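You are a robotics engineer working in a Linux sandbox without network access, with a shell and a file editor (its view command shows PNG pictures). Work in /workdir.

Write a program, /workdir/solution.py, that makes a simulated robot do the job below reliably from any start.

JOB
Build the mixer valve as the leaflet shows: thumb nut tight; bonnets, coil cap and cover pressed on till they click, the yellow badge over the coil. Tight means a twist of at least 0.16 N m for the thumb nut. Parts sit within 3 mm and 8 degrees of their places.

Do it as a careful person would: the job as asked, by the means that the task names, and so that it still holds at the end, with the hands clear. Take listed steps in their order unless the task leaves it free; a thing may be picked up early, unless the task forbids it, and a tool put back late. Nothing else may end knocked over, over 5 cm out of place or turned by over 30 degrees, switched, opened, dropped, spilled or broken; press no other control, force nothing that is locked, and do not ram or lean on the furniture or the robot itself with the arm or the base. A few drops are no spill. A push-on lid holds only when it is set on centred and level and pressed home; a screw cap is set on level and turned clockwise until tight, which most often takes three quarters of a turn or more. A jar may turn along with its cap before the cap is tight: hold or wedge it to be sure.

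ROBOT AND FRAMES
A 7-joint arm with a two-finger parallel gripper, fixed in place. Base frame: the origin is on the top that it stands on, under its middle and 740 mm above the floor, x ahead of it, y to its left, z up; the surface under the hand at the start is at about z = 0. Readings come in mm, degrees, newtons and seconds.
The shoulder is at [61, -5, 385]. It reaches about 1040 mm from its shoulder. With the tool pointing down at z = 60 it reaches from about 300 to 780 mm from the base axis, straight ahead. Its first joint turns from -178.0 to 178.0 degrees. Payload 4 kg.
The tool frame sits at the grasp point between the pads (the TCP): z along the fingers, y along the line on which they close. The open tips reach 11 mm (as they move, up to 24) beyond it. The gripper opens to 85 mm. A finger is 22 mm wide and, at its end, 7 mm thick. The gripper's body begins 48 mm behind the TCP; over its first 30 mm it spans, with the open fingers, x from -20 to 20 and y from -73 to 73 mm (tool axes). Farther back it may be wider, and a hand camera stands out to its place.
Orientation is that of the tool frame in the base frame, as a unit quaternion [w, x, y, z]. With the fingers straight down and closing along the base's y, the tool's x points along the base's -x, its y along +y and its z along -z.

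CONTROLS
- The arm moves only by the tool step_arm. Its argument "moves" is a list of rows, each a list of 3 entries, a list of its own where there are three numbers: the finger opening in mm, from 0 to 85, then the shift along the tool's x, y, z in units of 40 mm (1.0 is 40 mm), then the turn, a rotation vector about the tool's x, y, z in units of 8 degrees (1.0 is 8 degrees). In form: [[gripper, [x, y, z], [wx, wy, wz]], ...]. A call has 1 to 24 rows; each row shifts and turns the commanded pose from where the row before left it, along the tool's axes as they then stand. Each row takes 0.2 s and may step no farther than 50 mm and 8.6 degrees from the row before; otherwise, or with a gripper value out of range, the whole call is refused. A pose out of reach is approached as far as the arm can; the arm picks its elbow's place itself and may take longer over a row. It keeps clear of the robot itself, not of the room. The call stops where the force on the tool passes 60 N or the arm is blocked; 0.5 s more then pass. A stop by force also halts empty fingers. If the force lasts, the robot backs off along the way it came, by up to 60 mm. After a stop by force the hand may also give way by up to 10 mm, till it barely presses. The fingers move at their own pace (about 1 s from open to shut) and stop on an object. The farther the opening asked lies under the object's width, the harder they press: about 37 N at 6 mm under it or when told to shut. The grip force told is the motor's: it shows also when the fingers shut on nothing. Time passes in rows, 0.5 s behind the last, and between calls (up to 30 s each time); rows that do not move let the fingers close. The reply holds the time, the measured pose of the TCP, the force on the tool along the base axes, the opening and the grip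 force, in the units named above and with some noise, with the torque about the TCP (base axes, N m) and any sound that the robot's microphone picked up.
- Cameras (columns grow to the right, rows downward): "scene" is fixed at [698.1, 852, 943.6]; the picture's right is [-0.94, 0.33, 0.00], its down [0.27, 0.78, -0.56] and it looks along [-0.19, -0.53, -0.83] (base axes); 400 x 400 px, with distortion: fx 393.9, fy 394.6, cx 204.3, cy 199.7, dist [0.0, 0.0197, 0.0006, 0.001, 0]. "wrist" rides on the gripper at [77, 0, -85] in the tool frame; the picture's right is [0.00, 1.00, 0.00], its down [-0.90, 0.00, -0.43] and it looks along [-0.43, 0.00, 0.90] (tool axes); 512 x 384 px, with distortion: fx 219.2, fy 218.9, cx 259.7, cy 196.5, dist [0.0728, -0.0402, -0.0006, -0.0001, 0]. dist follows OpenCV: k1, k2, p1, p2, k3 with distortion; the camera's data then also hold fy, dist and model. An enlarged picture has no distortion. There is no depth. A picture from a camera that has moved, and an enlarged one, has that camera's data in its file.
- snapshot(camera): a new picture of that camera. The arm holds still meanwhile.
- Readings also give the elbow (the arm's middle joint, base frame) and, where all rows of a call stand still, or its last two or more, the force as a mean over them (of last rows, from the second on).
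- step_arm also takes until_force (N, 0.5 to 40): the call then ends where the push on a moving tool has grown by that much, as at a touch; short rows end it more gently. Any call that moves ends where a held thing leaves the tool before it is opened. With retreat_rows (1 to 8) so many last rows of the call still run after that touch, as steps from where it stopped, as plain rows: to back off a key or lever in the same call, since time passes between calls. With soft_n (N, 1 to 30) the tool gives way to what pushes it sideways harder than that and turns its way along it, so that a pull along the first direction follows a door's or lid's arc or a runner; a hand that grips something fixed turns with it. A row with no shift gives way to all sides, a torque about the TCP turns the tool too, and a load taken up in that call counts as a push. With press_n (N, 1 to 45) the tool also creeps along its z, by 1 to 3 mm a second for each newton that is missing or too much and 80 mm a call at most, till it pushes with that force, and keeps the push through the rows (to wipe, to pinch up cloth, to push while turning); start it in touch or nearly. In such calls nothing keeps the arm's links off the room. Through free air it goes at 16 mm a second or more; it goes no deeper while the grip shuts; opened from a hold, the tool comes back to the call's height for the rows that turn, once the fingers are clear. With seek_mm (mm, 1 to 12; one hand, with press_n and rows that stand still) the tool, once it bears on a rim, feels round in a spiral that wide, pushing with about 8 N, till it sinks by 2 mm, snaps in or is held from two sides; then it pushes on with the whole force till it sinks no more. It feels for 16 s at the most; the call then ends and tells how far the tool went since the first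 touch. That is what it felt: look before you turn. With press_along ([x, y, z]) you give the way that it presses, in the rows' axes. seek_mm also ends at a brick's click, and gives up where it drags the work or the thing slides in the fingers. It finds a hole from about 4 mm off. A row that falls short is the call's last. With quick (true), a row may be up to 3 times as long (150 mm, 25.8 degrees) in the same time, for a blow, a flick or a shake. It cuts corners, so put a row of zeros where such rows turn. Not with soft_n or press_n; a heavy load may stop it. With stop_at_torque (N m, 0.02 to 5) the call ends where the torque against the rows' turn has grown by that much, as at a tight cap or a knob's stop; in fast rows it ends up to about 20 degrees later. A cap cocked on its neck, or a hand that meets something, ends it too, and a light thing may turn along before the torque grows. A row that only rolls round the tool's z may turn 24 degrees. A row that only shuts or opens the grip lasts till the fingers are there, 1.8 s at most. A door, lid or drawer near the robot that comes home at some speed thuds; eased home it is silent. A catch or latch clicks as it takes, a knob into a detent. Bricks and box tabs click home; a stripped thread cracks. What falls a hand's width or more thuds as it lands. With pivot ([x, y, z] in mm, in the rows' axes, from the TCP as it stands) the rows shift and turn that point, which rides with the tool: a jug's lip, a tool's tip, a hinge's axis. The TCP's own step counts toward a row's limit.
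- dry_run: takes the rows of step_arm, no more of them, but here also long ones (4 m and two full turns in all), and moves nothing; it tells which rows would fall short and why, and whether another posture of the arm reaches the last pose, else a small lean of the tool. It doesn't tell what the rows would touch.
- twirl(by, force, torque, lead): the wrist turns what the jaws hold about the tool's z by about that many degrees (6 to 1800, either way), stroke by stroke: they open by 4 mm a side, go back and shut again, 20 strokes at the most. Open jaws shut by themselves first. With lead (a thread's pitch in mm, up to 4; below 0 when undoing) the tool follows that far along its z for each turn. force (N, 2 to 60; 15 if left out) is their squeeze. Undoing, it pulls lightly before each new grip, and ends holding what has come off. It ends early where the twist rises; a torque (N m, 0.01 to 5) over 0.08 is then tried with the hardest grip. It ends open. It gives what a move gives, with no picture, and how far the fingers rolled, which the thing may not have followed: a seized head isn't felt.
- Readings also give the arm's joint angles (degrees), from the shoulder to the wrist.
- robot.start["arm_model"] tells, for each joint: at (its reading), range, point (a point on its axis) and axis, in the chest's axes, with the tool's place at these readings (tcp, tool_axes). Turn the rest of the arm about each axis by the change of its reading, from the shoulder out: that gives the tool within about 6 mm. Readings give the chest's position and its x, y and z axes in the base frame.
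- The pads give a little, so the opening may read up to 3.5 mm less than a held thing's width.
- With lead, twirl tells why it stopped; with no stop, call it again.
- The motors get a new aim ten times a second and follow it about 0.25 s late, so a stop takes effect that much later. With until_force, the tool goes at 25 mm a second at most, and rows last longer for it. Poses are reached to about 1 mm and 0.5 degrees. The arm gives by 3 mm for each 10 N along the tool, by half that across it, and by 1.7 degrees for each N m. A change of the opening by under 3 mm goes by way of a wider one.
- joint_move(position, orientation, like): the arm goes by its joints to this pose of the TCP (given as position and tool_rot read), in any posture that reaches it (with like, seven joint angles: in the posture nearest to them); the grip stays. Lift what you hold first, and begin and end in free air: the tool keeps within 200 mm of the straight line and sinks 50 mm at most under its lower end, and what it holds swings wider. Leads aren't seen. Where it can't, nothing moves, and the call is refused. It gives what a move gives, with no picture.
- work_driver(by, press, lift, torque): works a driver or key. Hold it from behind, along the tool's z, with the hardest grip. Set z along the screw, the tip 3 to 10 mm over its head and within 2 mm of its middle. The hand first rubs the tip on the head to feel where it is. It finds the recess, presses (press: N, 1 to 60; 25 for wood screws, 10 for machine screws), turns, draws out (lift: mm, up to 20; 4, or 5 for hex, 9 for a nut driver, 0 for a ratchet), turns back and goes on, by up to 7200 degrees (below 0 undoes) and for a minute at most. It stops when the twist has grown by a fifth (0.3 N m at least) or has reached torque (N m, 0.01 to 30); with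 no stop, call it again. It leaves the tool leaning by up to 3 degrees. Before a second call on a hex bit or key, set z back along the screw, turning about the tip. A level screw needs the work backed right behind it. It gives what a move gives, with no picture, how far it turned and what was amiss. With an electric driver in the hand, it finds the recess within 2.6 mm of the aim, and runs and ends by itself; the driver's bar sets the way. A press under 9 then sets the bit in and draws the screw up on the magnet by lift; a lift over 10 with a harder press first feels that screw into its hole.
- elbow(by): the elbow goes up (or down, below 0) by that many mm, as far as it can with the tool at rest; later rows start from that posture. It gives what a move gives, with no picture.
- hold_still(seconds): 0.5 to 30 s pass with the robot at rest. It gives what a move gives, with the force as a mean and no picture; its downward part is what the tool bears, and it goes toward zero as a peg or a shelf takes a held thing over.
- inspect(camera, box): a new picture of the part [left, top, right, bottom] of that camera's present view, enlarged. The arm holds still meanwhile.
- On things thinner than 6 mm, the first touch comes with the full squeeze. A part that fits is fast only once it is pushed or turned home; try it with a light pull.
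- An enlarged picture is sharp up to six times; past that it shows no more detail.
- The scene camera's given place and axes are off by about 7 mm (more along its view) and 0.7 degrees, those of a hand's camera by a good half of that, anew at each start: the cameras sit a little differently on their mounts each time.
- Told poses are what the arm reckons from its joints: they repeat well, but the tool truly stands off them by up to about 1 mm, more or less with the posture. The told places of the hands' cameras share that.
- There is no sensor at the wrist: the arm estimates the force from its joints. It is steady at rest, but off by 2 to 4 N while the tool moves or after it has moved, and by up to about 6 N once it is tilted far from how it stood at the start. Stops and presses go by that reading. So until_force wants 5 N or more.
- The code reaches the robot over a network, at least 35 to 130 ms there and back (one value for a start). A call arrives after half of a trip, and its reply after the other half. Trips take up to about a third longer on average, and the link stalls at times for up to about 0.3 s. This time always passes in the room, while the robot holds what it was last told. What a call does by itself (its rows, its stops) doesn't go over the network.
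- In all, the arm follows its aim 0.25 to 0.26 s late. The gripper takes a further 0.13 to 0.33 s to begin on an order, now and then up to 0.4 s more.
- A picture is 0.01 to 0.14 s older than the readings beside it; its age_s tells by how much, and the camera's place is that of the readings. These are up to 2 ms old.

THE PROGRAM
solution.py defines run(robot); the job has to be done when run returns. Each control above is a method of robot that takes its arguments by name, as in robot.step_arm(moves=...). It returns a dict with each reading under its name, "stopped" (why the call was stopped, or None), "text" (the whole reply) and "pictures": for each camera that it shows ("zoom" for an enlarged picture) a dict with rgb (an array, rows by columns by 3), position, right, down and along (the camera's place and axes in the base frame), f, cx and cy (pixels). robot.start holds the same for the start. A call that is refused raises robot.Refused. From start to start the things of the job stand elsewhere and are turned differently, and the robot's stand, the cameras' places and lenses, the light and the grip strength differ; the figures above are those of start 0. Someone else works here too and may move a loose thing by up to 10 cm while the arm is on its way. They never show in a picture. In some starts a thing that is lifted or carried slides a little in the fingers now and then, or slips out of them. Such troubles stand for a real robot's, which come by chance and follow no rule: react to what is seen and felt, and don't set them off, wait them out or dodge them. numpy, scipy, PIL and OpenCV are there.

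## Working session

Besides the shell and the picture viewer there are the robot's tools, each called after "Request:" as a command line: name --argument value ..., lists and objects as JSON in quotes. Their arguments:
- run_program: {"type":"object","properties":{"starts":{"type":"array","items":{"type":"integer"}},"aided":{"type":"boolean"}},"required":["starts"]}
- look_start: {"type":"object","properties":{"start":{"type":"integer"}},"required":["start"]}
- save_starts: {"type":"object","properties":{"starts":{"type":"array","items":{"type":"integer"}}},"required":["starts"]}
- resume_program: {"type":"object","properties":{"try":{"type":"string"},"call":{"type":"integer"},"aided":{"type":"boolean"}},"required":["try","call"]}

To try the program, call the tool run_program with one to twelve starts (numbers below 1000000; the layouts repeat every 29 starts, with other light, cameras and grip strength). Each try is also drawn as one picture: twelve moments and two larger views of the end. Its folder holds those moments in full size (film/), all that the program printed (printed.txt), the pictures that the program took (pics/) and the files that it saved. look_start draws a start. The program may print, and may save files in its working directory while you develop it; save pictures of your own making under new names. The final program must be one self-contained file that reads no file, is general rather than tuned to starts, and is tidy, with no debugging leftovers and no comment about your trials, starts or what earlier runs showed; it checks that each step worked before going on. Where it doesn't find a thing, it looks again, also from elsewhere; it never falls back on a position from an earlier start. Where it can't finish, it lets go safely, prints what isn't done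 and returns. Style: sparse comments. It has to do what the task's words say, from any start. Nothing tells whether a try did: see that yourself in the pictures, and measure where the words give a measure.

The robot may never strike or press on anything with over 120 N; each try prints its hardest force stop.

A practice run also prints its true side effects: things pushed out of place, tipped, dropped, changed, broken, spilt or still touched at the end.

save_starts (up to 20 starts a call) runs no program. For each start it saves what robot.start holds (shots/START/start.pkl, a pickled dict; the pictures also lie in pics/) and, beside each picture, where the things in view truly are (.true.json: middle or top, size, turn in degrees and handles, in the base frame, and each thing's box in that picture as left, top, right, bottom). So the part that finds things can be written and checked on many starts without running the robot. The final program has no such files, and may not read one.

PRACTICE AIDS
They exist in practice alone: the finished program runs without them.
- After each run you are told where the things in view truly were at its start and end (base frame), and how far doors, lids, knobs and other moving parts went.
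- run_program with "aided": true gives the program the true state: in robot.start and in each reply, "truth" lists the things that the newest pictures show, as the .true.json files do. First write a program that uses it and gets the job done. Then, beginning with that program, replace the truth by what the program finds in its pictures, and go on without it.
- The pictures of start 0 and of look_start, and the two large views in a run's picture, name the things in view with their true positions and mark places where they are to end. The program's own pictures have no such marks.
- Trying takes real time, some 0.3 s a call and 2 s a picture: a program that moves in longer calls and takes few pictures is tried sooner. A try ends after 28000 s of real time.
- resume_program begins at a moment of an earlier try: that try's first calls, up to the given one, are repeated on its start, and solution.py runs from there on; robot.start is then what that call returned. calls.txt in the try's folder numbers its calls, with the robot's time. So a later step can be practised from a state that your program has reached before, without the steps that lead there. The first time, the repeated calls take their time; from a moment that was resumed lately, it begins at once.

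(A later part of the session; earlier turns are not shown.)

```bash
cd /workdir && ls -la . src dev runs && cat src/a_core.py
```

```text
.:
total 56
drwxr-xr-x  8 agent agent  4096 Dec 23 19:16 .
drwxr-xr-x 22 root  root   4096 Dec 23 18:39 ..
drwxr-xr-x  2 agent agent  4096 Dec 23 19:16 dev
drwxr-xr-x  2 agent agent  4096 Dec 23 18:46 pics
drwxr-xr-x 18 agent agent  4096 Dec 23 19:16 runs
drwxr-xr-x 31 agent agent  4096 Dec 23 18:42 shots
-rw-r--r--  1 agent agent 16908 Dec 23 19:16 solution.py
drwxr-xr-x  2 agent agent  4096 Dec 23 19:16 src
drwxr-xr-x  3 agent agent  4096 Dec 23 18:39 start0

dev:
total 92
drwxr-xr-x 2 agent agent 4096 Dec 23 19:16 .
drwxr-xr-x 8 agent agent 4096 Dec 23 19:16 ..
-rw-r--r-- 1 agent agent 2554 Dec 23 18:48 base.py
-rw-r--r-- 1 agent agent  777 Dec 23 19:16 dbg.py
-rw-r--r-- 1 agent agent 1131 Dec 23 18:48 e1.py
-rw-r--r-- 1 agent agent 3022 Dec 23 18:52 e2.py
-rw-r--r-- 1 agent agent 4311 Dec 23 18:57 e3.py
-rw-r--r-- 1 agent agent 4039 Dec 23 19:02 e4.py
-rw-r--r-- 1 agent agent 4115 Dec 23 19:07 e5.py
-rw-r--r-- 1 agent agent  632 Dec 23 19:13 e6.py
-rw-r--r-- 1 agent agent  846 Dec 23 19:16 e7.py
-rw-r--r-- 1 agent agent 4952 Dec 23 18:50 fit0.py
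-rw-r--r-- 1 agent agent 6294 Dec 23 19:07 lib.py
-rw-r--r-- 1 agent agent 1833 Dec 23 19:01 m2.py
-rw-r--r-- 1 agent agent  448 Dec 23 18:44 mont.py
-rw-r--r-- 1 agent agent 1347 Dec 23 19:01 reach.py
-rw-r--r-- 1 agent agent 1039 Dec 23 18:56 show.py
-rw-r--r-- 1 agent agent  786 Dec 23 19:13 stats.py
-rw-r--r-- 1 agent agent  556 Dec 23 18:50 x1.pkl

runs:
total 72
drwxr-xr-x 18 agent agent 4096 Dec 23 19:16 .
drwxr-xr-x  8 agent agent 4096 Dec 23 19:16 ..
drwxr-xr-x  3 agent agent 4096 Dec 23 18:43 003_start1
drwxr-xr-x  4 agent agent 4096 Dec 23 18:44 004_start1
drwxr-xr-x  4 agent agent 4096 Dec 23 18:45 005_start1
drwxr-xr-x  4 agent agent 4096 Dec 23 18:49 006_start1
drwxr-xr-x  4 agent agent 4096 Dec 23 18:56 007_start1
drwxr-xr-x  4 agent agent 4096 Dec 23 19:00 008_start1
drwxr-xr-x  4 agent agent 4096 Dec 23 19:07 009_start1
drwxr-xr-x  4 agent agent 4096 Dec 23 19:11 010_start1
drwxr-xr-x  4 agent agent 4096 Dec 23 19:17 011_start11
drwxr-xr-x  4 agent agent 4096 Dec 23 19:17 011_start16
drwxr-xr-x  4 agent agent 4096 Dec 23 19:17 011_start18
drwxr-xr-x  4 agent agent 4096 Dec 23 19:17 011_start20
drwxr-xr-x  4 agent agent 4096 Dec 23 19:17 011_start24
drwxr-xr-x  4 agent agent 4096 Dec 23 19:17 011_start3
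drwxr-xr-x  4 agent agent 4096 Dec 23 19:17 011_start4
drwxr-xr-x  4 agent agent 4096 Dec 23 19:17 011_start9

src:
total 28
drwxr-xr-x 2 agent agent  4096 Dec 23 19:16 .
drwxr-xr-x 8 agent agent  4096 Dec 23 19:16 ..
-rw-r--r-- 1 agent agent 12582 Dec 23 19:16 a_core.py
-rw-r--r-- 1 agent agent  2703 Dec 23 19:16 job0.py
"""Builds the mixer valve. Lengths are in mm, angles in degrees, places in the base frame."""
from dataclasses import dataclass

import cv2
import numpy as np
from scipy import ndimage
from scipy.optimize import least_squares
from scipy.spatial.transform import Rotation

UP = np.array([0.0, 0.0, 1.0])
FLAT = np.array([1.0, 1.0, 0.0])
SHOULDER = np.array([60.0, 0.0, 385.0])
WRIST_TO_TCP = 309.4
CAMERA = np.array([77.0, 0.0, -85.0])
CAMERA_AXES = np.array([[0, 1, 0], [-0.9021, 0, -0.4315], [-0.4315, 0, 0.9021]]).T

# The valve body, along its axis from the blue seat, and its heights.
BLUE, RED, POST, TUBE, MIDDLE = 0.0, -54.0, -27.0, 45.0, -1.8
DECK, SEAT_TOP, TUBE_TOP, POST_TOP = 75.3, 93.4, 102.7, 135.0


class Trouble(Exception):
    """A step went wrong."""


def unit(angle):
    return np.array([np.cos(np.radians(angle)), np.sin(np.radians(angle)), 0.0])


def heading(v):
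    return np.degrees(np.arctan2(v[1], v[0]))


def wrap(angle, period=360):
    return (angle + period / 2) % period - period / 2


def apart(a, b):
    return np.hypot(a[0] - b[0], a[1] - b[1])


def turn(vector):
    return Rotation.from_rotvec(vector, degrees=True).as_matrix()


def turn_between(a, b):
    return Rotation.from_matrix(a.T @ b).as_rotvec(degrees=True)


def down(yaw, lean=0.0):
    """Tool axes: the camera on the side of yaw, the fingers leaning that way by lean."""
    return np.array([unit(yaw), unit(yaw - 90), -UP]).T @ turn([0, lean, 0])


def tip(opening):
    """How far the fingertips reach beyond the TCP."""
    return np.sqrt(57.15 ** 2 - (opening / 2 - 5) ** 2) - 32.1


def in_reach(p, axes):
    return 262 < np.linalg.norm(p - WRIST_TO_TCP * axes[:, 2] - SHOULDER) < 722


class Arm:
    """Moves the tool to poses and keeps track of the commanded one (aim, aim_axes)."""

    def __init__(self, robot):
        self.robot = robot
        self.opening = 85.0
        self.heard = []
        self.read(robot.start)
        self.adopt()

    def read(self, reply):
        w, x, y, z = reply["tool_rot"]
        self.reply = reply
        self.p = np.array(reply["position"], float)
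        self.axes = Rotation.from_quat([x, y, z, w]).as_matrix()
        self.width = reply["width"]
        self.heard += [line for line in reply["text"].splitlines() if line.startswith("heard")]
        return reply

    def adopt(self, share=1.0):
        if share == 1.0:
            self.aim, self.aim_axes = self.p.copy(), self.axes.copy()
        else:
            self.aim = self.aim + share * (self.p - self.aim)
            self.aim_axes = self.aim_axes @ turn(share * turn_between(self.aim_axes, self.axes))

    def still(self, count):
        return [[float(self.opening), [0, 0, 0], [0, 0, 0]]] * count

    def rows(self, p, axes, step):
        spin = turn_between(self.aim_axes, axes)
        count = int(max(1, np.ceil(np.linalg.norm(p - self.aim) / step), np.ceil(np.linalg.norm(spin) / 8)))
        shift = (p - self.aim) / count
        return [[float(self.opening), (shift @ self.aim_axes @ turn(spin * k / count) / 40).tolist(),
                 (spin / count / 8).tolist()] for k in range(count)]

    def can_reach(self, p, axes):
        return "fall short" not in self.robot.dry_run(moves=self.rows(p, axes, 150)[:24])["text"]

    def send(self, rows, **options):
        for k in range(0, len(rows), 24):
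            reply = self.read(self.robot.step_arm(moves=rows[k:k + 24], **options))
            if reply["stopped"]:
                return reply["stopped"]
            if "out of reach" in reply["text"]:
                return "out of reach"
        return None

    def move(self, p, axes=None, step=40):
        """A straight move through free air."""
        p, axes = np.array(p, float), self.aim_axes if axes is None else axes
        stopped = self.send(self.rows(p, axes, step) + self.still(1))
        if stopped:
            self.adopt()
            raise Trouble(stopped)
        self.aim, self.aim_axes = p, axes
        self.adopt(0.5)

    def feel(self, p, force=6, step=2.5):
        """A straight move that ends at a touch; tells whether it touched."""
        p, start = np.array(p, float), self.aim
        stopped = self.send(self.rows(p, self.aim_axes, step), until_force=force)
        if not stopped:
            self.aim = p
        elif "row's line" in stopped:
            way = (p - start) / np.linalg.norm(p - start)
            self.aim = start + way * ((self.p - start) @ way)
        else:
            self.adopt()
            raise Trouble(stopped)
        return bool(stopped)

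    def grip(self, opening):
        self.opening = min(opening, 85.0)
        self.send(self.still(2))

    def unwind(self):
        for _ in range(2):
            roll = self.reply["joint angles"][6]
            if abs(roll) > 70:
                self.move(self.aim, self.aim_axes @ turn([0, 0, 0.8 * roll]))


class View:
    """An enlarged picture of the hand camera; mount is that camera's own shift and turn."""

    def __init__(self, picture, mount):
        self.rgb = picture["rgb"]
        self.soft = cv2.GaussianBlur(self.rgb.astype(np.float32), (0, 0), 1.2)
        u, _, v = np.linalg.svd(np.array([picture["right"], picture["down"], picture["along"]]).T)
        self.told = np.array(picture["position"], float), u @ v
        self.f, self.centre = picture["f"], np.array([picture["cx"], picture["cy"]])
        self.remount(mount)

    def remount(self, mount):
        position, axes = self.told
        self.eye, self.axes = position + axes @ mount[:3], axes @ turn(mount[3:])

    def pixels(self, points):
        d = (points - self.eye) @ self.axes
        return d[..., :2] / np.maximum(d[..., 2:], 1) * self.f + self.centre

    def on_level(self, pixels, z):
        flat = (np.asarray(pixels, float) - self.centre) / self.f
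        ray = np.concatenate([flat, np.ones_like(flat[..., :1])], -1) @ self.axes.T
        return self.eye + ray * (z - self.eye[2]) / ray[..., 2:]

    def inside(self, pixels, margin=3):
        return np.all((pixels > margin) & (pixels < np.array(self.rgb.shape[1::-1]) - 1 - margin), -1)

    def sample(self, pixels, image=None):
        grid = pixels.reshape(-1, pixels.shape[-2], 2).astype(np.float32)
        out = cv2.remap(self.soft if image is None else image, grid[..., 0], grid[..., 1], cv2.INTER_LINEAR,
                        borderMode=cv2.BORDER_REPLICATE)
        return out.reshape(pixels.shape[:-1] + out.shape[2:])

    def colour(self, points):
        return np.median(self.sample(self.pixels(points)), 0)

    def edges(self, curves, reach):
        """The strongest edge within reach pixels across each point of the curves."""
        curves = [self.pixels(c) for c in curves]
        at = np.vstack(curves)
        normal = np.vstack([np.gradient(c, axis=0) for c in curves])[:, ::-1] * [1, -1]
        normal /= np.linalg.norm(normal, axis=1, keepdims=True) + 1e-9
        t = np.arange(-reach - 1, reach + 1.01, 0.5)
        profile = self.sample(at[:, None] + t[:, None] * normal[:, None])
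        level = profile.mean((1, 2))[:, None]
        slope = np.linalg.norm(profile[:, 2:] - profile[:, :-2], axis=-1) / (0.05 * level + 2.5)
        t = t[1:-1]
        k = np.clip(np.argmax(slope * np.exp(-0.5 * (t / reach) ** 2), 1), 1, len(t) - 2)
        a, b, c = (slope[np.arange(len(k)), k + j] for j in (-1, 0, 1))
        offset = t[k] + 0.5 * np.clip(0.5 * (a - c) / np.minimum(a - 2 * b + c, -1e-6), -1, 1)
        weight = np.clip(b - 0.3, 0, 1) * ((b >= a) & (b >= c) & self.inside(at))
        return at + offset[:, None] * normal, normal, weight


def ring(centre, radius, start=0, end=351, count=40):
    angle = np.radians(np.linspace(start, end, count))
    return centre + radius * np.stack([np.cos(angle), np.sin(angle), 0 * angle], -1)


def outline(foot, radius, height, eye):
    """The arcs that bound an upright cylinder as seen from eye."""
    facing = heading(eye - foot)
    half = np.degrees(np.arccos(min(1, radius / max(apart(eye, foot), 1e-6))))
    arcs = [ring(foot + height * UP, radius, facing + half, facing + 360 - half, 24)]
    return arcs + [ring(foot, radius, facing - 0.9 * half - 1, facing + 0.9 * half + 1, 20)]


def fit(views, model, guess, spread, reaches=(8, 5, 3, 2)):
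    """Fits model(values, view), a list of curves, to the edges; also tells the share that lies on one."""
    guess, spread = np.array(guess, float), np.array(spread, float)
    values = guess
    for reach in reaches:
        found = [view.edges(model(values, view), reach) for view in views]
        weight = np.concatenate([w for _, _, w in found])

        def misses(v):
            return np.concatenate([((view.pixels(np.vstack(model(v, view))) - at) * normal).sum(1)
                                   for view, (at, normal, _) in zip(views, found)])

        values = least_squares(lambda v: np.concatenate([misses(v) * weight, (v - guess) / spread]), values,
                               loss="soft_l1" if reach > 5 else "cauchy", f_scale=max(0.6, reach / 4),
                               max_nfev=8).x
    return values, np.mean(weight * (abs(misses(values)) < 1.5))


def tints(rgb):
    """Green against magenta and red against blue, whatever the brightness."""
    r, g, b = np.moveaxis(np.log(np.asarray(rgb, np.float32) + 6), -1, 0)
    return np.stack([g - (r + b) / 2, r - b], -1)


def is_red(rgb):
    return (rgb[..., 0] > 1.9 * rgb[..., 1] + 6) & (rgb[..., 0] > 1.9 * rgb[..., 2] + 6)


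def is_blue(rgb):
    return (rgb[..., 2] > 1.6 * rgb[..., 0] + 6) & (rgb[..., 2] > 1.25 * rgb[..., 1] + 3)


def is_yellow(rgb):
    return (rgb[..., 1] > 1.5 * rgb[..., 2] + 4) & (rgb[..., 0] > rgb[..., 1]) & (rgb[..., 0] < 1.6 * rgb[..., 1])


def patches(view, mask, z, close=1.5):
    """The middle, length, breadth and heading of each patch of the mask, taken to lie at height z."""
    size = int(close * view.f / max(view.eye[2] - z, 1)) * 2 + 1
    mask = cv2.morphologyEx(mask.astype(np.uint8), cv2.MORPH_CLOSE,
                            cv2.getStructuringElement(cv2.MORPH_ELLIPSE, (size, size)))
    out = []
    for contour in cv2.findContours(mask, cv2.RETR_EXTERNAL, cv2.CHAIN_APPROX_NONE)[0]:
        if len(contour) >= 6:
            (x, y), (a, b), angle = cv2.minAreaRect(view.on_level(contour[:, 0], z)[:, :2].astype(np.float32))
            out.append((np.array([x, y, z]), max(a, b), min(a, b), angle + 90 * (b > a)))
    return out


def seat_pairs(view):
    """Guesses of the body (x, y, heading) from a red and a blue patch the right way apart."""
    reds, blues = ([p for p, length, breadth, _ in patches(view, test(view.soft), SEAT_TOP - 8, 4)
                    if breadth > 20 and length < 48] for test in (is_red, is_blue))
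    pairs = [(abs(apart(r, b) - abs(RED)), [b[0], b[1], heading(b - r)]) for r in reds for b in blues]
    return [body for miss, body in sorted(pairs) if miss < 8]


def body_edges(values, view):
    x, y, yaw, z = values[:4]
    if len(values) > 4:
        view.remount(values[4:])
    blue, red, tube = (np.array([x, y, z]) + u * unit(yaw) for u in (BLUE, RED, TUBE))
    curves = [ring(tube + TUBE_TOP * UP, 7.1)]
    for seat in blue, red:
        curves += outline(seat + DECK * UP, 14.47, SEAT_TOP - DECK, view.eye) + [ring(seat + SEAT_TOP * UP, 9.93)]
    return curves


def calibrate(views, guess):
    """The body's place and the camera's mount, from views all round the body."""
    spread = np.array([30, 30, 20, 1.0, 3, 3, 3, 0.3, 0.3, 0.3])
    guess = np.concatenate([guess[:3], np.zeros(7)])
    marks = []
    for view in views:
        for near in seat_pairs(view)[:1]:
            single, share = fit([view], body_edges, [*near, 0], [30, 30, 20, 3], (12, 8, 5, 3))
            if share > 0.45:
                marks.append((view, single))
    if len(marks) < 4:
        raise Trouble("the valve body does not show clearly")

    def seats(values, view):
        return view.pixels(np.array([[*values[:2], values[3] + SEAT_TOP] + u * unit(values[2]) for u in (BLUE, RED)]))

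    seen = [seats(single, view) for view, single in marks]

    def misses(values):
        for view, _ in marks:
            view.remount(values[4:])
        return np.concatenate([(seats(values, view) - at).ravel() for (view, _), at in zip(marks, seen)]
                              + [(values - guess) / spread])

    rough = least_squares(misses, guess, loss="soft_l1").x
    values, share = fit([view for view, _ in marks], body_edges, rough, spread, (4, 3, 2))
    if share < 0.5:
        raise Trouble("the views of the valve body disagree")
    return values
```

```bash
cd /workdir && cat src/job0.py dev/dbg.py dev/e7.py dev/show.py dev/reach.py
```

```text
class Job:
    def __init__(self, robot):
        self.robot = robot
        self.arm = Arm(robot)
        self.lens = robot.start["pictures"]["wrist"]
        self.mount = np.zeros(6)

    def picture(self, box):
        return View(self.robot.inspect(camera="wrist", box=[int(v) for v in box])["pictures"]["zoom"], self.mount)

    def look(self, point, span):
        """An enlarged picture that shows span mm to each side of the point."""
        arm, lens = self.arm, self.lens
        d = (point - arm.p - arm.axes @ CAMERA) @ arm.axes @ CAMERA_AXES - self.mount[:3]
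        d[2] = max(d[2], 20)
        half = np.clip(span / d[2] * lens["f"], 32, 191) * np.array([4 / 3, 1])
        middle = np.clip(d[:2] / d[2] * lens["f"] + [lens["cx"], lens["cy"]], half, np.array([512, 384]) - half)
        return self.picture([*(middle - half), *(middle + half)])

    def camera_to(self, eye, yaw, lean):
        axes = down(yaw, lean)
        self.arm.move(eye - axes @ CAMERA, axes)

    def find_body(self):
        arm = self.arm
        arm.move(arm.aim * FLAT + 350 * UP)
        arm.unwind()
        scene = self.robot.start["pictures"]["scene"]
        ahead = heading(scene["position"] - scene["along"] * scene["position"][2] / scene["along"][2] - SHOULDER)
        for radius, side in (520, 0), (420, 20), (420, -20), (380, 45), (380, -45):
            spot = SHOULDER * FLAT + radius * unit(ahead + side)
            self.camera_to(spot + 450 * UP, ahead + side, 20)
            for span in 170, 300:
                for x, y, yaw in seat_pairs(self.look(spot + DECK * UP, span)):
                    view = self.look(np.array([x, y, SEAT_TOP]), 75)
                    for near in seat_pairs(view):
                        body, share = fit([view], body_edges, [*near, 0], [30, 30, 20, 3], (12, 8, 5, 3))
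                        if share > 0.5:
                            return body
        raise Trouble("the valve body is not to be seen")

    def measure_body(self, rough):
        arm = self.arm
        middle, yaw = np.array([*rough[:2], 0]) - 5 * unit(rough[2]), rough[2]
        arm.move(middle + 340 * UP, down(yaw))
        views = []
        for z, spin, lean in (250, 0, 0), (185, 60, 0), (175, 105, 0), (200, 0, 25), (185, -60, 0), (185, 25, -10):
            axes = down(yaw + spin, lean)
            arm.move(middle + z * UP - axes[:, 0] * FLAT * 1.5 * max(lean, 0), axes)
            views.append(self.look(middle + 88 * UP, 68))
        values = calibrate(views, rough)
        self.origin, self.yaw, self.mount = np.array([values[0], values[1], values[3]]), values[2], values[4:]

    def on_body(self, u, z=0.0):
        return self.origin + u * unit(self.yaw) + z * UP


import pickle as _pk, sys as _sys
np.set_printoptions(suppress=True, precision=2, linewidth=200)
LOG = []
def _picture(self, box):
    r = self.robot.inspect(camera="wrist", box=[int(v) for v in box])
    f = _sys._getframe(1); names = []
    while f and len(names) < 3:
        if f.f_code.co_name not in ('look', '<listcomp>', '<lambda>'): names.append(f.f_code.co_name)
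        f = f.f_back
    LOG.append(dict(tag=getattr(self, 'tag', '') + ' ' + '<'.join(names[:2]), pic=r['pictures']['zoom'], p=self.arm.p, R=self.arm.axes, w=self.arm.width,
                    truth=r.get('truth'), mount=self.mount, t=self.arm.reply['time'], body=(getattr(self, 'origin', None), getattr(self, 'yaw', None))))
    return View(r["pictures"]["zoom"], self.mount)
Job.picture = _picture
def run(robot):
    try: main(robot)
    finally: _pk.dump(LOG, open('log.pkl', 'wb'))
def main(robot):
    j = Job(robot); a = j.arm
    b = j.find_body(); j.measure_body(b); print(b, j.origin, round(j.yaw,2), j.mount)
    a.move(a.aim*FLAT+340*UP); a.grip(85)
    done=set()
    for u in (-270, 0, 250):
        S=j.on_body(u); j.camera_to(S+440*UP, j.yaw, 15 if u<0 else 22); j.tag='tile'; T={}
        for w in (-270,0,270):
            j.look(S+w*unit(j.yaw+90)+30*unit(j.yaw),190)
            for t in LOG[-1]['truth']: T[tuple(t['centre'])]=t
        for c,t in T.items():
            du=(np.array(c)-S)@unit(j.yaw)
            if c not in done and (du<135 or u>0) and t['name'] not in('leaflet','keeper rest'):
                done.add(c); j.tag='zoom '+t['name']; j.look(np.array(c),40 if t['size'][0]<100 else 110)
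    print(len(done))
import sys,pickle,cv2,numpy as np,re
def sheet(items,out='/workdir/pics/m.png',cols=6,S=.6,gain=1.5):
    ims=[]
    for tag,im in items:
        im=cv2.resize(np.clip(im[...,::-1]*gain,0,255).astype(np.uint8),(int(512*S),int(384*S)),interpolation=cv2.INTER_AREA)
        cv2.putText(im,tag,(2,11),0,.4,(0,255,255),1); ims.append(im)
    while len(ims)%cols: ims.append(0*ims[0])
    cv2.imwrite(out,np.vstack([np.hstack(ims[i:i+cols]) for i in range(0,len(ims),cols)]))
if __name__=='__main__':
    import glob
    L=pickle.load(open(glob.glob('/workdir/runs/%s*/log.pkl'%sys.argv[1])[0],'rb'))
    sel=sys.argv[2] if len(sys.argv)>2 else '.'
    if re.match(r'^[\d,\-]+$',sel):
        idx=[]
        for p in sel.split(','):
            q=p.split('-'); idx+=range(int(q[0]),min(len(L),int(q[-1])+1))
    else: idx=[i for i,l in enumerate(L) if re.search(sel,l['tag'])]
    sheet([('%d %s'%(i,L[i]['tag']),L[i]['pic']['rgb']) for i in idx],cols=int(sys.argv[3]) if len(sys.argv)>3 else 6,S=float(sys.argv[4]) if len(sys.argv)>4 else .6)
import sys; sys.path.insert(0,'dev')
from lib import *
import json
def things(s):
    seen={}
    for c in ['scene','wrist']:
        for t in json.load(open(f'/workdir/shots/{s}/pics/000_{c}.true.json'))['things']: seen[(t['name'],tuple(t['centre']))]=t
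    return list(seen.values())
S=np.array([60,0,385.])
def dist(tipp,R,w): return np.linalg.norm(tipp-R[:,2]*(tip(w)+309.4)-S)
if __name__=='__main__':
  for s in range(29):
    o=''
    T=things(s)
    for t in T:
        P=np.array(t['centre'])*[1,1,0]; az=np.degrees(np.arctan2(P[1],P[0]-60))
        if t['name']=='valve cover':
            yaw=(t['yaw']-az+90)%180-90+az
            o+=' COVER d=%d off=%d:'%(np.linalg.norm(P[:2]-S[:2]),yaw-az)
            for off in (0,30,55):
                d=[dist(P-off*unit(yaw)+58*Z,down(yaw,l),58) for l in (30,40,50,60)]; o+=' %s'%np.array(d,int)
        elif t['name'] not in('leaflet','keeper rest'):
            z=max(t['size'][2]-10,8)
            for l in sorted(range(-40,60,5),key=abs):
                if 265<dist(P+z*Z,down(az,l),20)<722: break
            if l: o+=' %s:%d'%(t['name'].split()[1],l)
    # clearances
    R=[(t['name'],np.array(t['centre'][:2]),t['size'][0]/2) for t in T if t['size'][0]==t['size'][1]]
    g=min((np.linalg.norm(a[1]-b[1])-a[2]-b[2]) for i,a in enumerate(R) for b in R[:i])
    print(s,o,'gap',int(g))
```

```bash
cd /workdir && cat dev/lib.py dev/e4.py dev/e5.py; python dev/show.py 011_start3 'tile' 3 .9; nproc; free -g
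```

```text
import numpy as np, cv2, pickle, time
from scipy.ndimage import map_coordinates
from scipy.optimize import least_squares
from scipy.spatial.transform import Rotation as Rot
np.set_printoptions(suppress=True, precision=2, linewidth=200)
Z = np.array([0, 0, 1.0])
def unit(deg):
    return np.array([np.cos(np.radians(deg)), np.sin(np.radians(deg)), 0.0])
def rot_of(q):
    return Rot.from_quat([q[1], q[2], q[3], q[0]]).as_matrix()
def down(yaw, lean=0.0):
    """lean > 0: fingers point toward the camera's side"""
    return np.array([unit(yaw), unit(yaw - 90), -Z]).T @ Rot.from_euler('y', lean, degrees=True).as_matrix()
def tip(w):
    return 11 + np.sqrt(57.15**2 - (w / 2 - 5)**2) - 43.1
class Arm:
    def __init__(s, robot):
        s.r = robot; s.g = 85; s.take(robot.start); s.sync()
    def take(s, r):
        s.last = r; s.p = np.array(r['position'], float); s.R = rot_of(r['tool_rot']); return r
    def sync(s):
        s.cp, s.cR = s.p.copy(), s.R.copy()
    def still(s, n=1):
        return [[float(s.g), [0, 0, 0], [0, 0, 0]]] * n
    def go(s, p, R=None, step=45, rest=1, **kw):
        p = np.array(p, float); R = s.cR if R is None else R; p0 = s.cp
        rv = Rot.from_matrix(s.cR.T @ R).as_rotvec()
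        n = int(max(1, np.ceil(np.linalg.norm(p - p0) / step), np.ceil(np.degrees(np.linalg.norm(rv)) / 8)))
        rows = []; Rk = s.cR; d = (p - p0) / n
        for k in range(n):
            rows.append([float(s.g), (Rk.T @ d / 40).tolist(), (np.degrees(rv) / n / 8).tolist()])
            Rk = Rk @ Rot.from_rotvec(rv / n).as_matrix()
        rows += s.still(rest); s.cp, s.cR = p, R
        for i in range(0, len(rows), 24):
            s.take(s.r.step_arm(moves=rows[i:i + 24], **kw))
            if s.last['stopped']:
                if "row's line" in s.last['stopped']: s.cp = p0 + d * ((s.p - p0) @ d) / (d @ d)
                else: print('  STOP', s.last['stopped']); s.sync()
                break
            if 'out of reach' in s.last['text']: raise RuntimeError(s.last['text'])
        return s.last
    def unwind(s):
        j = s.last['joint angles'][6]; print('j7', j)
        if abs(j) > 60: s.go(s.cp, s.cR @ Rot.from_euler('z', j * .8, degrees=True).as_matrix()); print('j7', s.last['joint angles'][6])
    def settle(s, p, R): s.go(p, R, step=10); print('  settle', s.p - p)
    def grip(s, g):
        s.g = g; return s.take(s.r.step_arm(moves=s.still(2)))
    def say(s, t):
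        r = s.last
        extra = [l for l in r['text'].split('\n') if l.split(':')[0] not in ('time','position','tool_rot','contact_force','wrist_torque','width','gripper_force','joint angles','elbow',"joints allow a turn about the tool's z of",'chest position','chest axes','mean force')]
        extra=[e.replace("the force on the tool changed by as much as was asked; the commanded pose now lies on the row's line, as far along as the tool got",'touch') for e in extra]; print(t, 't', r['time'], s.p, 'F', r['contact_force'], 'w', r['width'], r['gripper_force'], extra)
CAM = np.array([77, 0, -85.]); CAX = np.array([[0, 1, 0], [-.9021, 0, -.4315], [-.4315, 0, .9021]]).T
LOG = []
def zoom(a, P, half_mm, tag=''):
    d = (np.array(P) - (a.p + a.R @ CAM)) @ (a.R @ CAX)
    u, v = d[:2] / d[2] * 219.2 + [259.7, 196.5]; h = np.clip(half_mm / d[2] * 219.2, 32, 190)
    u = np.clip(u, h * 4 / 3 + 1, 511 - h * 4 / 3); v = np.clip(v, h + 1, 383 - h)
    r = a.r.inspect(camera='wrist', box=[int(u - h * 4 / 3), int(v - h), int(u + h * 4 / 3), int(v + h)])
    LOG.append(dict(tag=tag, pic=r['pictures']['zoom'], p=a.p, R=a.R, w=a.last['width'], truth=r.get('truth')))
    return View(r['pictures']['zoom'])
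class View:
    def __init__(s,pic):
        s.rgb=pic['rgb']; s.img=cv2.GaussianBlur(pic['rgb'].astype(np.float32),(0,0),1.0)
        A=np.array([pic['right'],pic['down'],pic['along']]).T; u,_,v=np.linalg.svd(A); s.A0=u@v; s.c0=np.array(pic['position'],float)
        s.f,s.cx,s.cy=pic['f'],pic['cx'],pic['cy']
    def pose(s,m):
        return s.c0+s.A0@m[:3], s.A0@Rot.from_rotvec(np.radians(m[3:6])).as_matrix()
    def px(s,P,m):
        c,A=s.pose(m); d=(P-c)@A
        return d[...,:2]/d[...,2:]*s.f+[s.cx,s.cy]
def circle(c,r,a):
    return np.stack([c[0]+r*np.cos(a),c[1]+r*np.sin(a),c[2]+0*a],-1)
def search(v,uv,nrm,w):
    t=np.arange(-w-1,w+1.01,.5)
    S=uv[:,None]+t[None,:,None]*nrm[:,None]
    pr=np.stack([map_coordinates(v.img[...,k],[S[...,1],S[...,0]],order=1,mode='nearest') for k in range(3)],-1)
    g=np.linalg.norm(pr[:,2:]-pr[:,:-2],axis=-1); t=t[1:-1]
    k=np.clip(np.argmax(g*np.exp(-.5*(t/w)**2),1),1,len(t)-2); i=np.arange(len(k))
    a,b,c=g[i,k-1],g[i,k],g[i,k+1]
    off=t[k]+.5*np.clip(.5*(a-c)/np.minimum(a-2*b+c,-1e-6),-1,1)
    ok=(uv[:,0]>3)&(uv[:,0]<508)&(uv[:,1]>3)&(uv[:,1]<380)&(b>=a)&(b>=c)
    return uv+off[:,None]*nrm, np.minimum(b/8,1)*ok
def fit(views,model,x0,free,ws=(10,6,4,3,2,2)):
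    x=dict(x0)
    def pts(x,v):
        m=np.array([x['m%d'%i] for i in range(6)])
        return [v.px(P,m) for P in model(x,v.pose(m)[0])]
    for w in ws:
        T=[]
        for v in views:
            cs=pts(x,v); uv=np.vstack(cs); tg=np.vstack([np.gradient(c,axis=0) for c in cs]); n=tg[:,::-1]*[1,-1]; n/=np.linalg.norm(n,axis=1)[:,None]+1e-9
            q,wt=search(v,uv,n,w); T.append((q,n,wt))
        def res(z):
            y=dict(x); y.update(zip(free,z))
            return np.concatenate([((np.vstack(pts(y,v))-q)*n).sum(1)*wt for v,(q,n,wt) in zip(views,T)])
        s=least_squares(res,[x[k] for k in free],loss='cauchy',f_scale=max(.5,w/4),max_nfev=10)
        x.update(zip(free,s.x))
    return x,np.median(abs(s.fun)),pts
def draw(views,x,pts,out,cols=4,S=1):
    ims=[]
    for v in views:
        im=cv2.resize(v.rgb[...,::-1],None,fx=S,fy=S)
        for c in pts(x,v):
            for p in c: cv2.circle(im,tuple(int(round(k)) for k in (p+.5)*S-.5),0,(0,255,0),-1)
        ims.append(im)
    while len(ims)%cols: ims.append(0*im)
    cv2.imwrite(out,np.vstack([np.hstack(ims[i:i+cols]) for i in range(0,len(ims),cols)]))
def cyl(c,r,z0,z1,cam,n=24):
    d=cam[:2]-c[:2]; a=np.arctan2(d[1],d[0]); h=np.arccos(min(1,r/np.linalg.norm(d)))
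    return [circle([*c[:2],z1],r,a+np.linspace(h,2*np.pi-h,n)), circle([*c[:2],z0],r,a+np.linspace(-h,h,n)*.95)]
def line(a,b,n=20): return np.linspace(a,b,n)
M = dict(m0=-2.42, m1=2.39, m2=1.64, m3=-.06, m4=-.11, m5=-.26)
SH = {'ceramic sleeve': (9.5, 31), 'flow piston': (6, 22), 'piston spring': (6, 19), 'red bonnet': (14.5, 26), 'blue bonnet': (14.5, 26),
      'thumb nut': (13, 15), 'solenoid plunger': (6, 38), 'copper coil': (18, 27), 'coil cap': (12.5, 15)}
B = np.array([578.91, 202.64, 0]); YAW = 45.1; U = unit(YAW)
def part_model(x, cam):
    return [circle([x['x'], x['y'], x['h']], x['r'], np.linspace(0, 6.28, 60))]
def run(robot):
    try: main(robot)
    finally: pickle.dump(LOG, open('log.pkl', 'wb'))

def main(robot):
    a = Arm(robot); RB = down(YAW)
    def pick(name, P, depth, lean=0):
        P=np.array([*P,0.]); r, h = SH[name]
        az = np.degrees(np.arctan2(P[1], P[0] - 60)); R = down(az,lean); R0=down(az,25)
        a.g = 2 * r + 20
        a.go([*a.cp[:2], 215]); a.go(P+(h+200)*Z-R0@CAM*[1,1,0], R0)
        v1 = zoom(a, P + h * Z, 30, name + ' top')
        x, e, _ = fit([v1], part_model, dict(M, x=P[0], y=P[1], h=h, r=r), ['x', 'y', 'r'], (10, 6, 4, 3))
        print(name, P, np.array([x[k] for k in 'xyrh']), round(e,2))
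        P = np.array([x['x'], x['y'], 0]); G = (h - depth)*Z - R[:,2]*tip(2 * r)
        a.go(P+G+50*Z,R); a.settle(P + G, R)
        a.grip(0); a.say('  gripped'); zoom(a, P + h / 2 * Z, 22, name + ' gripped')
        a.go(P + G + 150 * Z, R)
        return G[2], down(YAW,lean), (h - depth)*Z - down(YAW,lean)[:,2]*tip(2 * r)
    def put(name, G, R, u, ztop, zend, force=6):
        P = B + u * U
        a.go(P + G + 150 * Z, R); a.go(P + G + (ztop + 12) * Z, R, step=30); a.settle(P + G + (ztop + 3) * Z, R)
        zoom(a, P + (ztop + 8) * Z, 28, name + ' over')
        a.go(P + G + zend * Z, R, step=2.5, until_force=force, rest=0); a.say('  down'); print('  bottom', a.p - G - P)
        zoom(a, P + (ztop + 8) * Z, 28, name + ' in')
    def release(name, u, w):
        a.grip(w + 12); a.go(a.cp + 45 * Z, step=20); zoom(a, B + u * U + 115 * Z, 40, name + ' done')
    a.g=44; a.grip(44); a.go(a.p+80*Z)
    # keeper
    K=np.array([726.9,293,0.]); R0=down(24,25); a.go(K+215*Z-R0@CAM*[1,1,0],R0); v=zoom(a,K+17*Z,55,'keeper top')
    def km(x,cam):
        c=np.array([x['x'],x['y'],17]); u=unit(x['yaw']); w=unit(x['yaw']+90); A=np.linspace(0,6.28,24)
        return [circle(c,x['r0'],A),circle(c+x['s']*u,x['r1'],A),circle(c-x['s']*u,x['r1'],A)]+[line(c-40*u+k*x['w']*w,c+40*u+k*x['w']*w) for k in(1,-1)]
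    x,e,_=fit([v],km,dict(M,x=K[0],y=K[1],yaw=44,r0=3.5,r1=4.2,s=27,w=13),['x','y','yaw','r0','r1','s','w'],(6,4,3,2)); print({k:round(float(v),2) for k,v in x.items()},e)
    K=np.array([x['x'],x['y'],14]); R=down(x['yaw'],10); G=-4*Z-R[:,2]*tip(26)
    a.go(K+G+40*Z,R); a.settle(K+G,R); a.grip(0); a.say('gripped'); zoom(a,K,50,'keeper gripped'); a.go(K+G+150*Z)
    R=down(YAW,10); G=-4*Z-R[:,2]*tip(26); put('keeper',G,R,-27,135,118); release('keeper',-27,26)
    _,R,G=pick('thumb nut',(626,317),9); put('nut',G,R,-27,135,118)
    for k in range(5):
        r=a.take(robot.twirl(by=720,force=15,torque=.24,lead=1.0)); a.say('twirl'); print('  bottom', a.p - G - B+27*U, r['wrist_torque']); zoom(a, B-27*U + 135 * Z, 28, 'nut')
        if r['stopped'] or 'tight' in r['text']: break
    a.sync(); release('nut',-27,26)
    _,R,G=pick('solenoid plunger',(576,433),9); put('plunger',G,R,47,103,74)
    a.take(robot.step_arm(moves=a.still(2),press_n=8,seek_mm=4)); a.say('seek'); print('  bottom', a.p - G - B-45*U); a.sync()
    release('plunger',45,12)
    _,R,G=pick('copper coil',(601,390),14); put('coil',G,R,45,113,73); release('coil',45,36)
    _,R,G=pick('coil cap',(641,525),7,20); put('cap',G,R,45,113,95)
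    for k in range(8):
        a.go(a.cp - 1.5 * Z, rest=2); a.say('  push'); print('  bottom', a.p - G-B-45*U)
        if abs(a.last['contact_force'][2]) > 30 or 'heard' in a.last['text']: break
    release('cap',45,25)
    a.go([480,300,230],down(90)); a.g=85; a.go([480,300,150],down(135,0)); a.go([480,300,130],down(135,-30))
    zoom(a,B+100*Z,70,'body side'); a.go([480,300,230],down(90))
M = dict(m0=-2.42, m1=2.39, m2=1.64, m3=-.06, m4=-.11, m5=-.26)
SH = {'ceramic sleeve': (9.5, 31), 'flow piston': (6, 22), 'piston spring': (6, 19), 'red bonnet': (14.5, 26), 'blue bonnet': (14.5, 26),
      'thumb nut': (13, 15), 'solenoid plunger': (6, 38), 'copper coil': (18, 27), 'coil cap': (12.5, 15)}
B = np.array([578.91, 202.64, 0]); YAW = 45.1; U = unit(YAW)
def part_model(x, cam):
    return [circle([x['x'], x['y'], x['h']], x['r'], np.linspace(0, 6.28, 60))]
def run(robot):
    try: main(robot)
    finally: pickle.dump(LOG, open('log.pkl', 'wb'))

def main(robot):
    a = Arm(robot); RB = down(YAW)
    def pick(name, P, depth, lean=0):
        P=np.array([*P,0.]); r, h = SH[name]
        az = np.degrees(np.arctan2(P[1], P[0] - 60)); R = down(az,lean); R0=down(az,25)
        a.g = 2 * r + 20
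        a.go([*a.cp[:2], 215]); a.go(P+(h+200)*Z-R0@CAM*[1,1,0], R0)
        v1 = zoom(a, P + h * Z, 30, name + ' top')
        x, e, _ = fit([v1], part_model, dict(M, x=P[0], y=P[1], h=h, r=r), ['x', 'y', 'r'], (10, 6, 4, 3))
        print(name, P, np.array([x[k] for k in 'xyrh']), round(e,2))
        P = np.array([x['x'], x['y'], 0]); G = (h - depth)*Z - R[:,2]*tip(2 * r)
        a.go(P+G+50*Z,R); a.settle(P + G, R)
        a.grip(0); a.say('  gripped'); zoom(a, P + h / 2 * Z, 22, name + ' gripped')
        a.go(P + G + 150 * Z, R)
        return G[2], down(YAW,lean), (h - depth)*Z - down(YAW,lean)[:,2]*tip(2 * r)
    def put(name, G, R, u, ztop, zend, force=6):
        P = B + u * U
        a.go(P + G + 150 * Z, R); a.go(P + G + (ztop + 12) * Z, R, step=30); a.settle(P + G + (ztop + 3) * Z, R)
        zoom(a, P + (ztop + 8) * Z, 28, name + ' over')
        a.go(P + G + zend * Z, R, step=2.5, until_force=force, rest=0); a.say('  down'); print('  bottom', a.p - G - P)
        zoom(a, P + (ztop + 8) * Z, 28, name + ' in')
    def release(name, u, w):
        a.grip(w + 12); a.go(a.cp + 45 * Z, step=20); zoom(a, B + u * U + 115 * Z, 40, name + ' done')
    a.g=38; a.go(a.cp+60*Z); a.unwind()
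    _,R,G=pick('solenoid plunger',(576,433),9); put('plunger',G,R,47,103,74)
    a.take(robot.step_arm(moves=a.still(2),press_n=8,seek_mm=4)); a.say('seek'); print('  bottom', a.p - G - B-45*U); a.sync()
    release('plunger',45,12)
    _,R,G=pick('copper coil',(601,390),14); put('coil',G,R,45,113,73); release('coil',45,36)
    _,R,G=pick('coil cap',(641,525),7,20); put('cap',G,R,45,113,95)
    for k in range(8):
        a.go(a.cp - 1.5 * Z, rest=2); a.say('  push'); print('  bottom', a.p - G-B-45*U)
        if abs(a.last['contact_force'][2]) > 30 or 'heard' in a.last['text']: break
    release('cap',45,25)
    a.go([480,300,230],down(90)); a.g=85; a.go([480,300,150],down(135,0)); a.go([480,300,130],down(135,-30))
    zoom(a,B+100*Z,70,'body side'); a.go([480,300,230],down(90))

    C=np.array([808.9,407,0]); R0=down(28,30); a.go(C+330*Z-R0@CAM*[1,1,0]-unit(28)*20,R0); v=zoom(a,C+81*Z,95,'cover top')
    def cm(x,cam):
        c=np.array([x['x'],x['y'],81]); u=unit(x['yaw']); w=unit(x['yaw']+90)
        return [circle(c+x['s']*u,x['r'],np.linspace(0,6.28,30))]+[line(c-70*u+k*x['w']*w,c+70*u+k*x['w']*w) for k in(1,-1)]+[line(c+k*x['l']*u-22*w,c+k*x['l']*u+22*w) for k in(1,-1)]
    x,e,_=fit([v],cm,dict(M,x=C[0],y=C[1],yaw=43,r=20,s=47,w=29,l=78),['x','y','yaw','r','s','w','l'],(8,6,4,3,2)); print({k:round(float(v),2) for k,v in x.items()},e)
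    C=np.array([x['x'],x['y'],0]); R=down(x['yaw'],30); G=(81-22)*Z-R[:,2]*tip(58)
    a.go(C+G+60*Z,R); a.go(C+G,R,step=5,until_force=6); a.say('at cover'); a.grip(0); a.say('gripped'); zoom(a,C+81*Z,100,'cover gripped'); a.go(C+G+160*Z); a.say('lifted'); zoom(a,C+241*Z,100,'cover lifted')
    R=down(YAW,30); G=(81-22)*Z-R[:,2]*tip(58); put('cover',G,R,-1.8,77,60)
    for k in range(10):
        a.go(a.cp - 2 * Z, rest=2); a.say('  push'); print('  bottom', a.p - G-B+1.8*U)
        if abs(a.last['contact_force'][2]) > 35 or 'heard' in a.last['text']: break
    a.grip(85); a.go(a.cp+80*Z)
    a.go([480,300,230],down(90)); a.go([460,320,130],down(135,-30))
    zoom(a,B+100*Z,80,'body side'); a.go([480,300,230],down(90))
2
               total        used        free      shared  buff/cache   available
Mem:               3           0           3           0           0           3
Swap:              0           0           0
```

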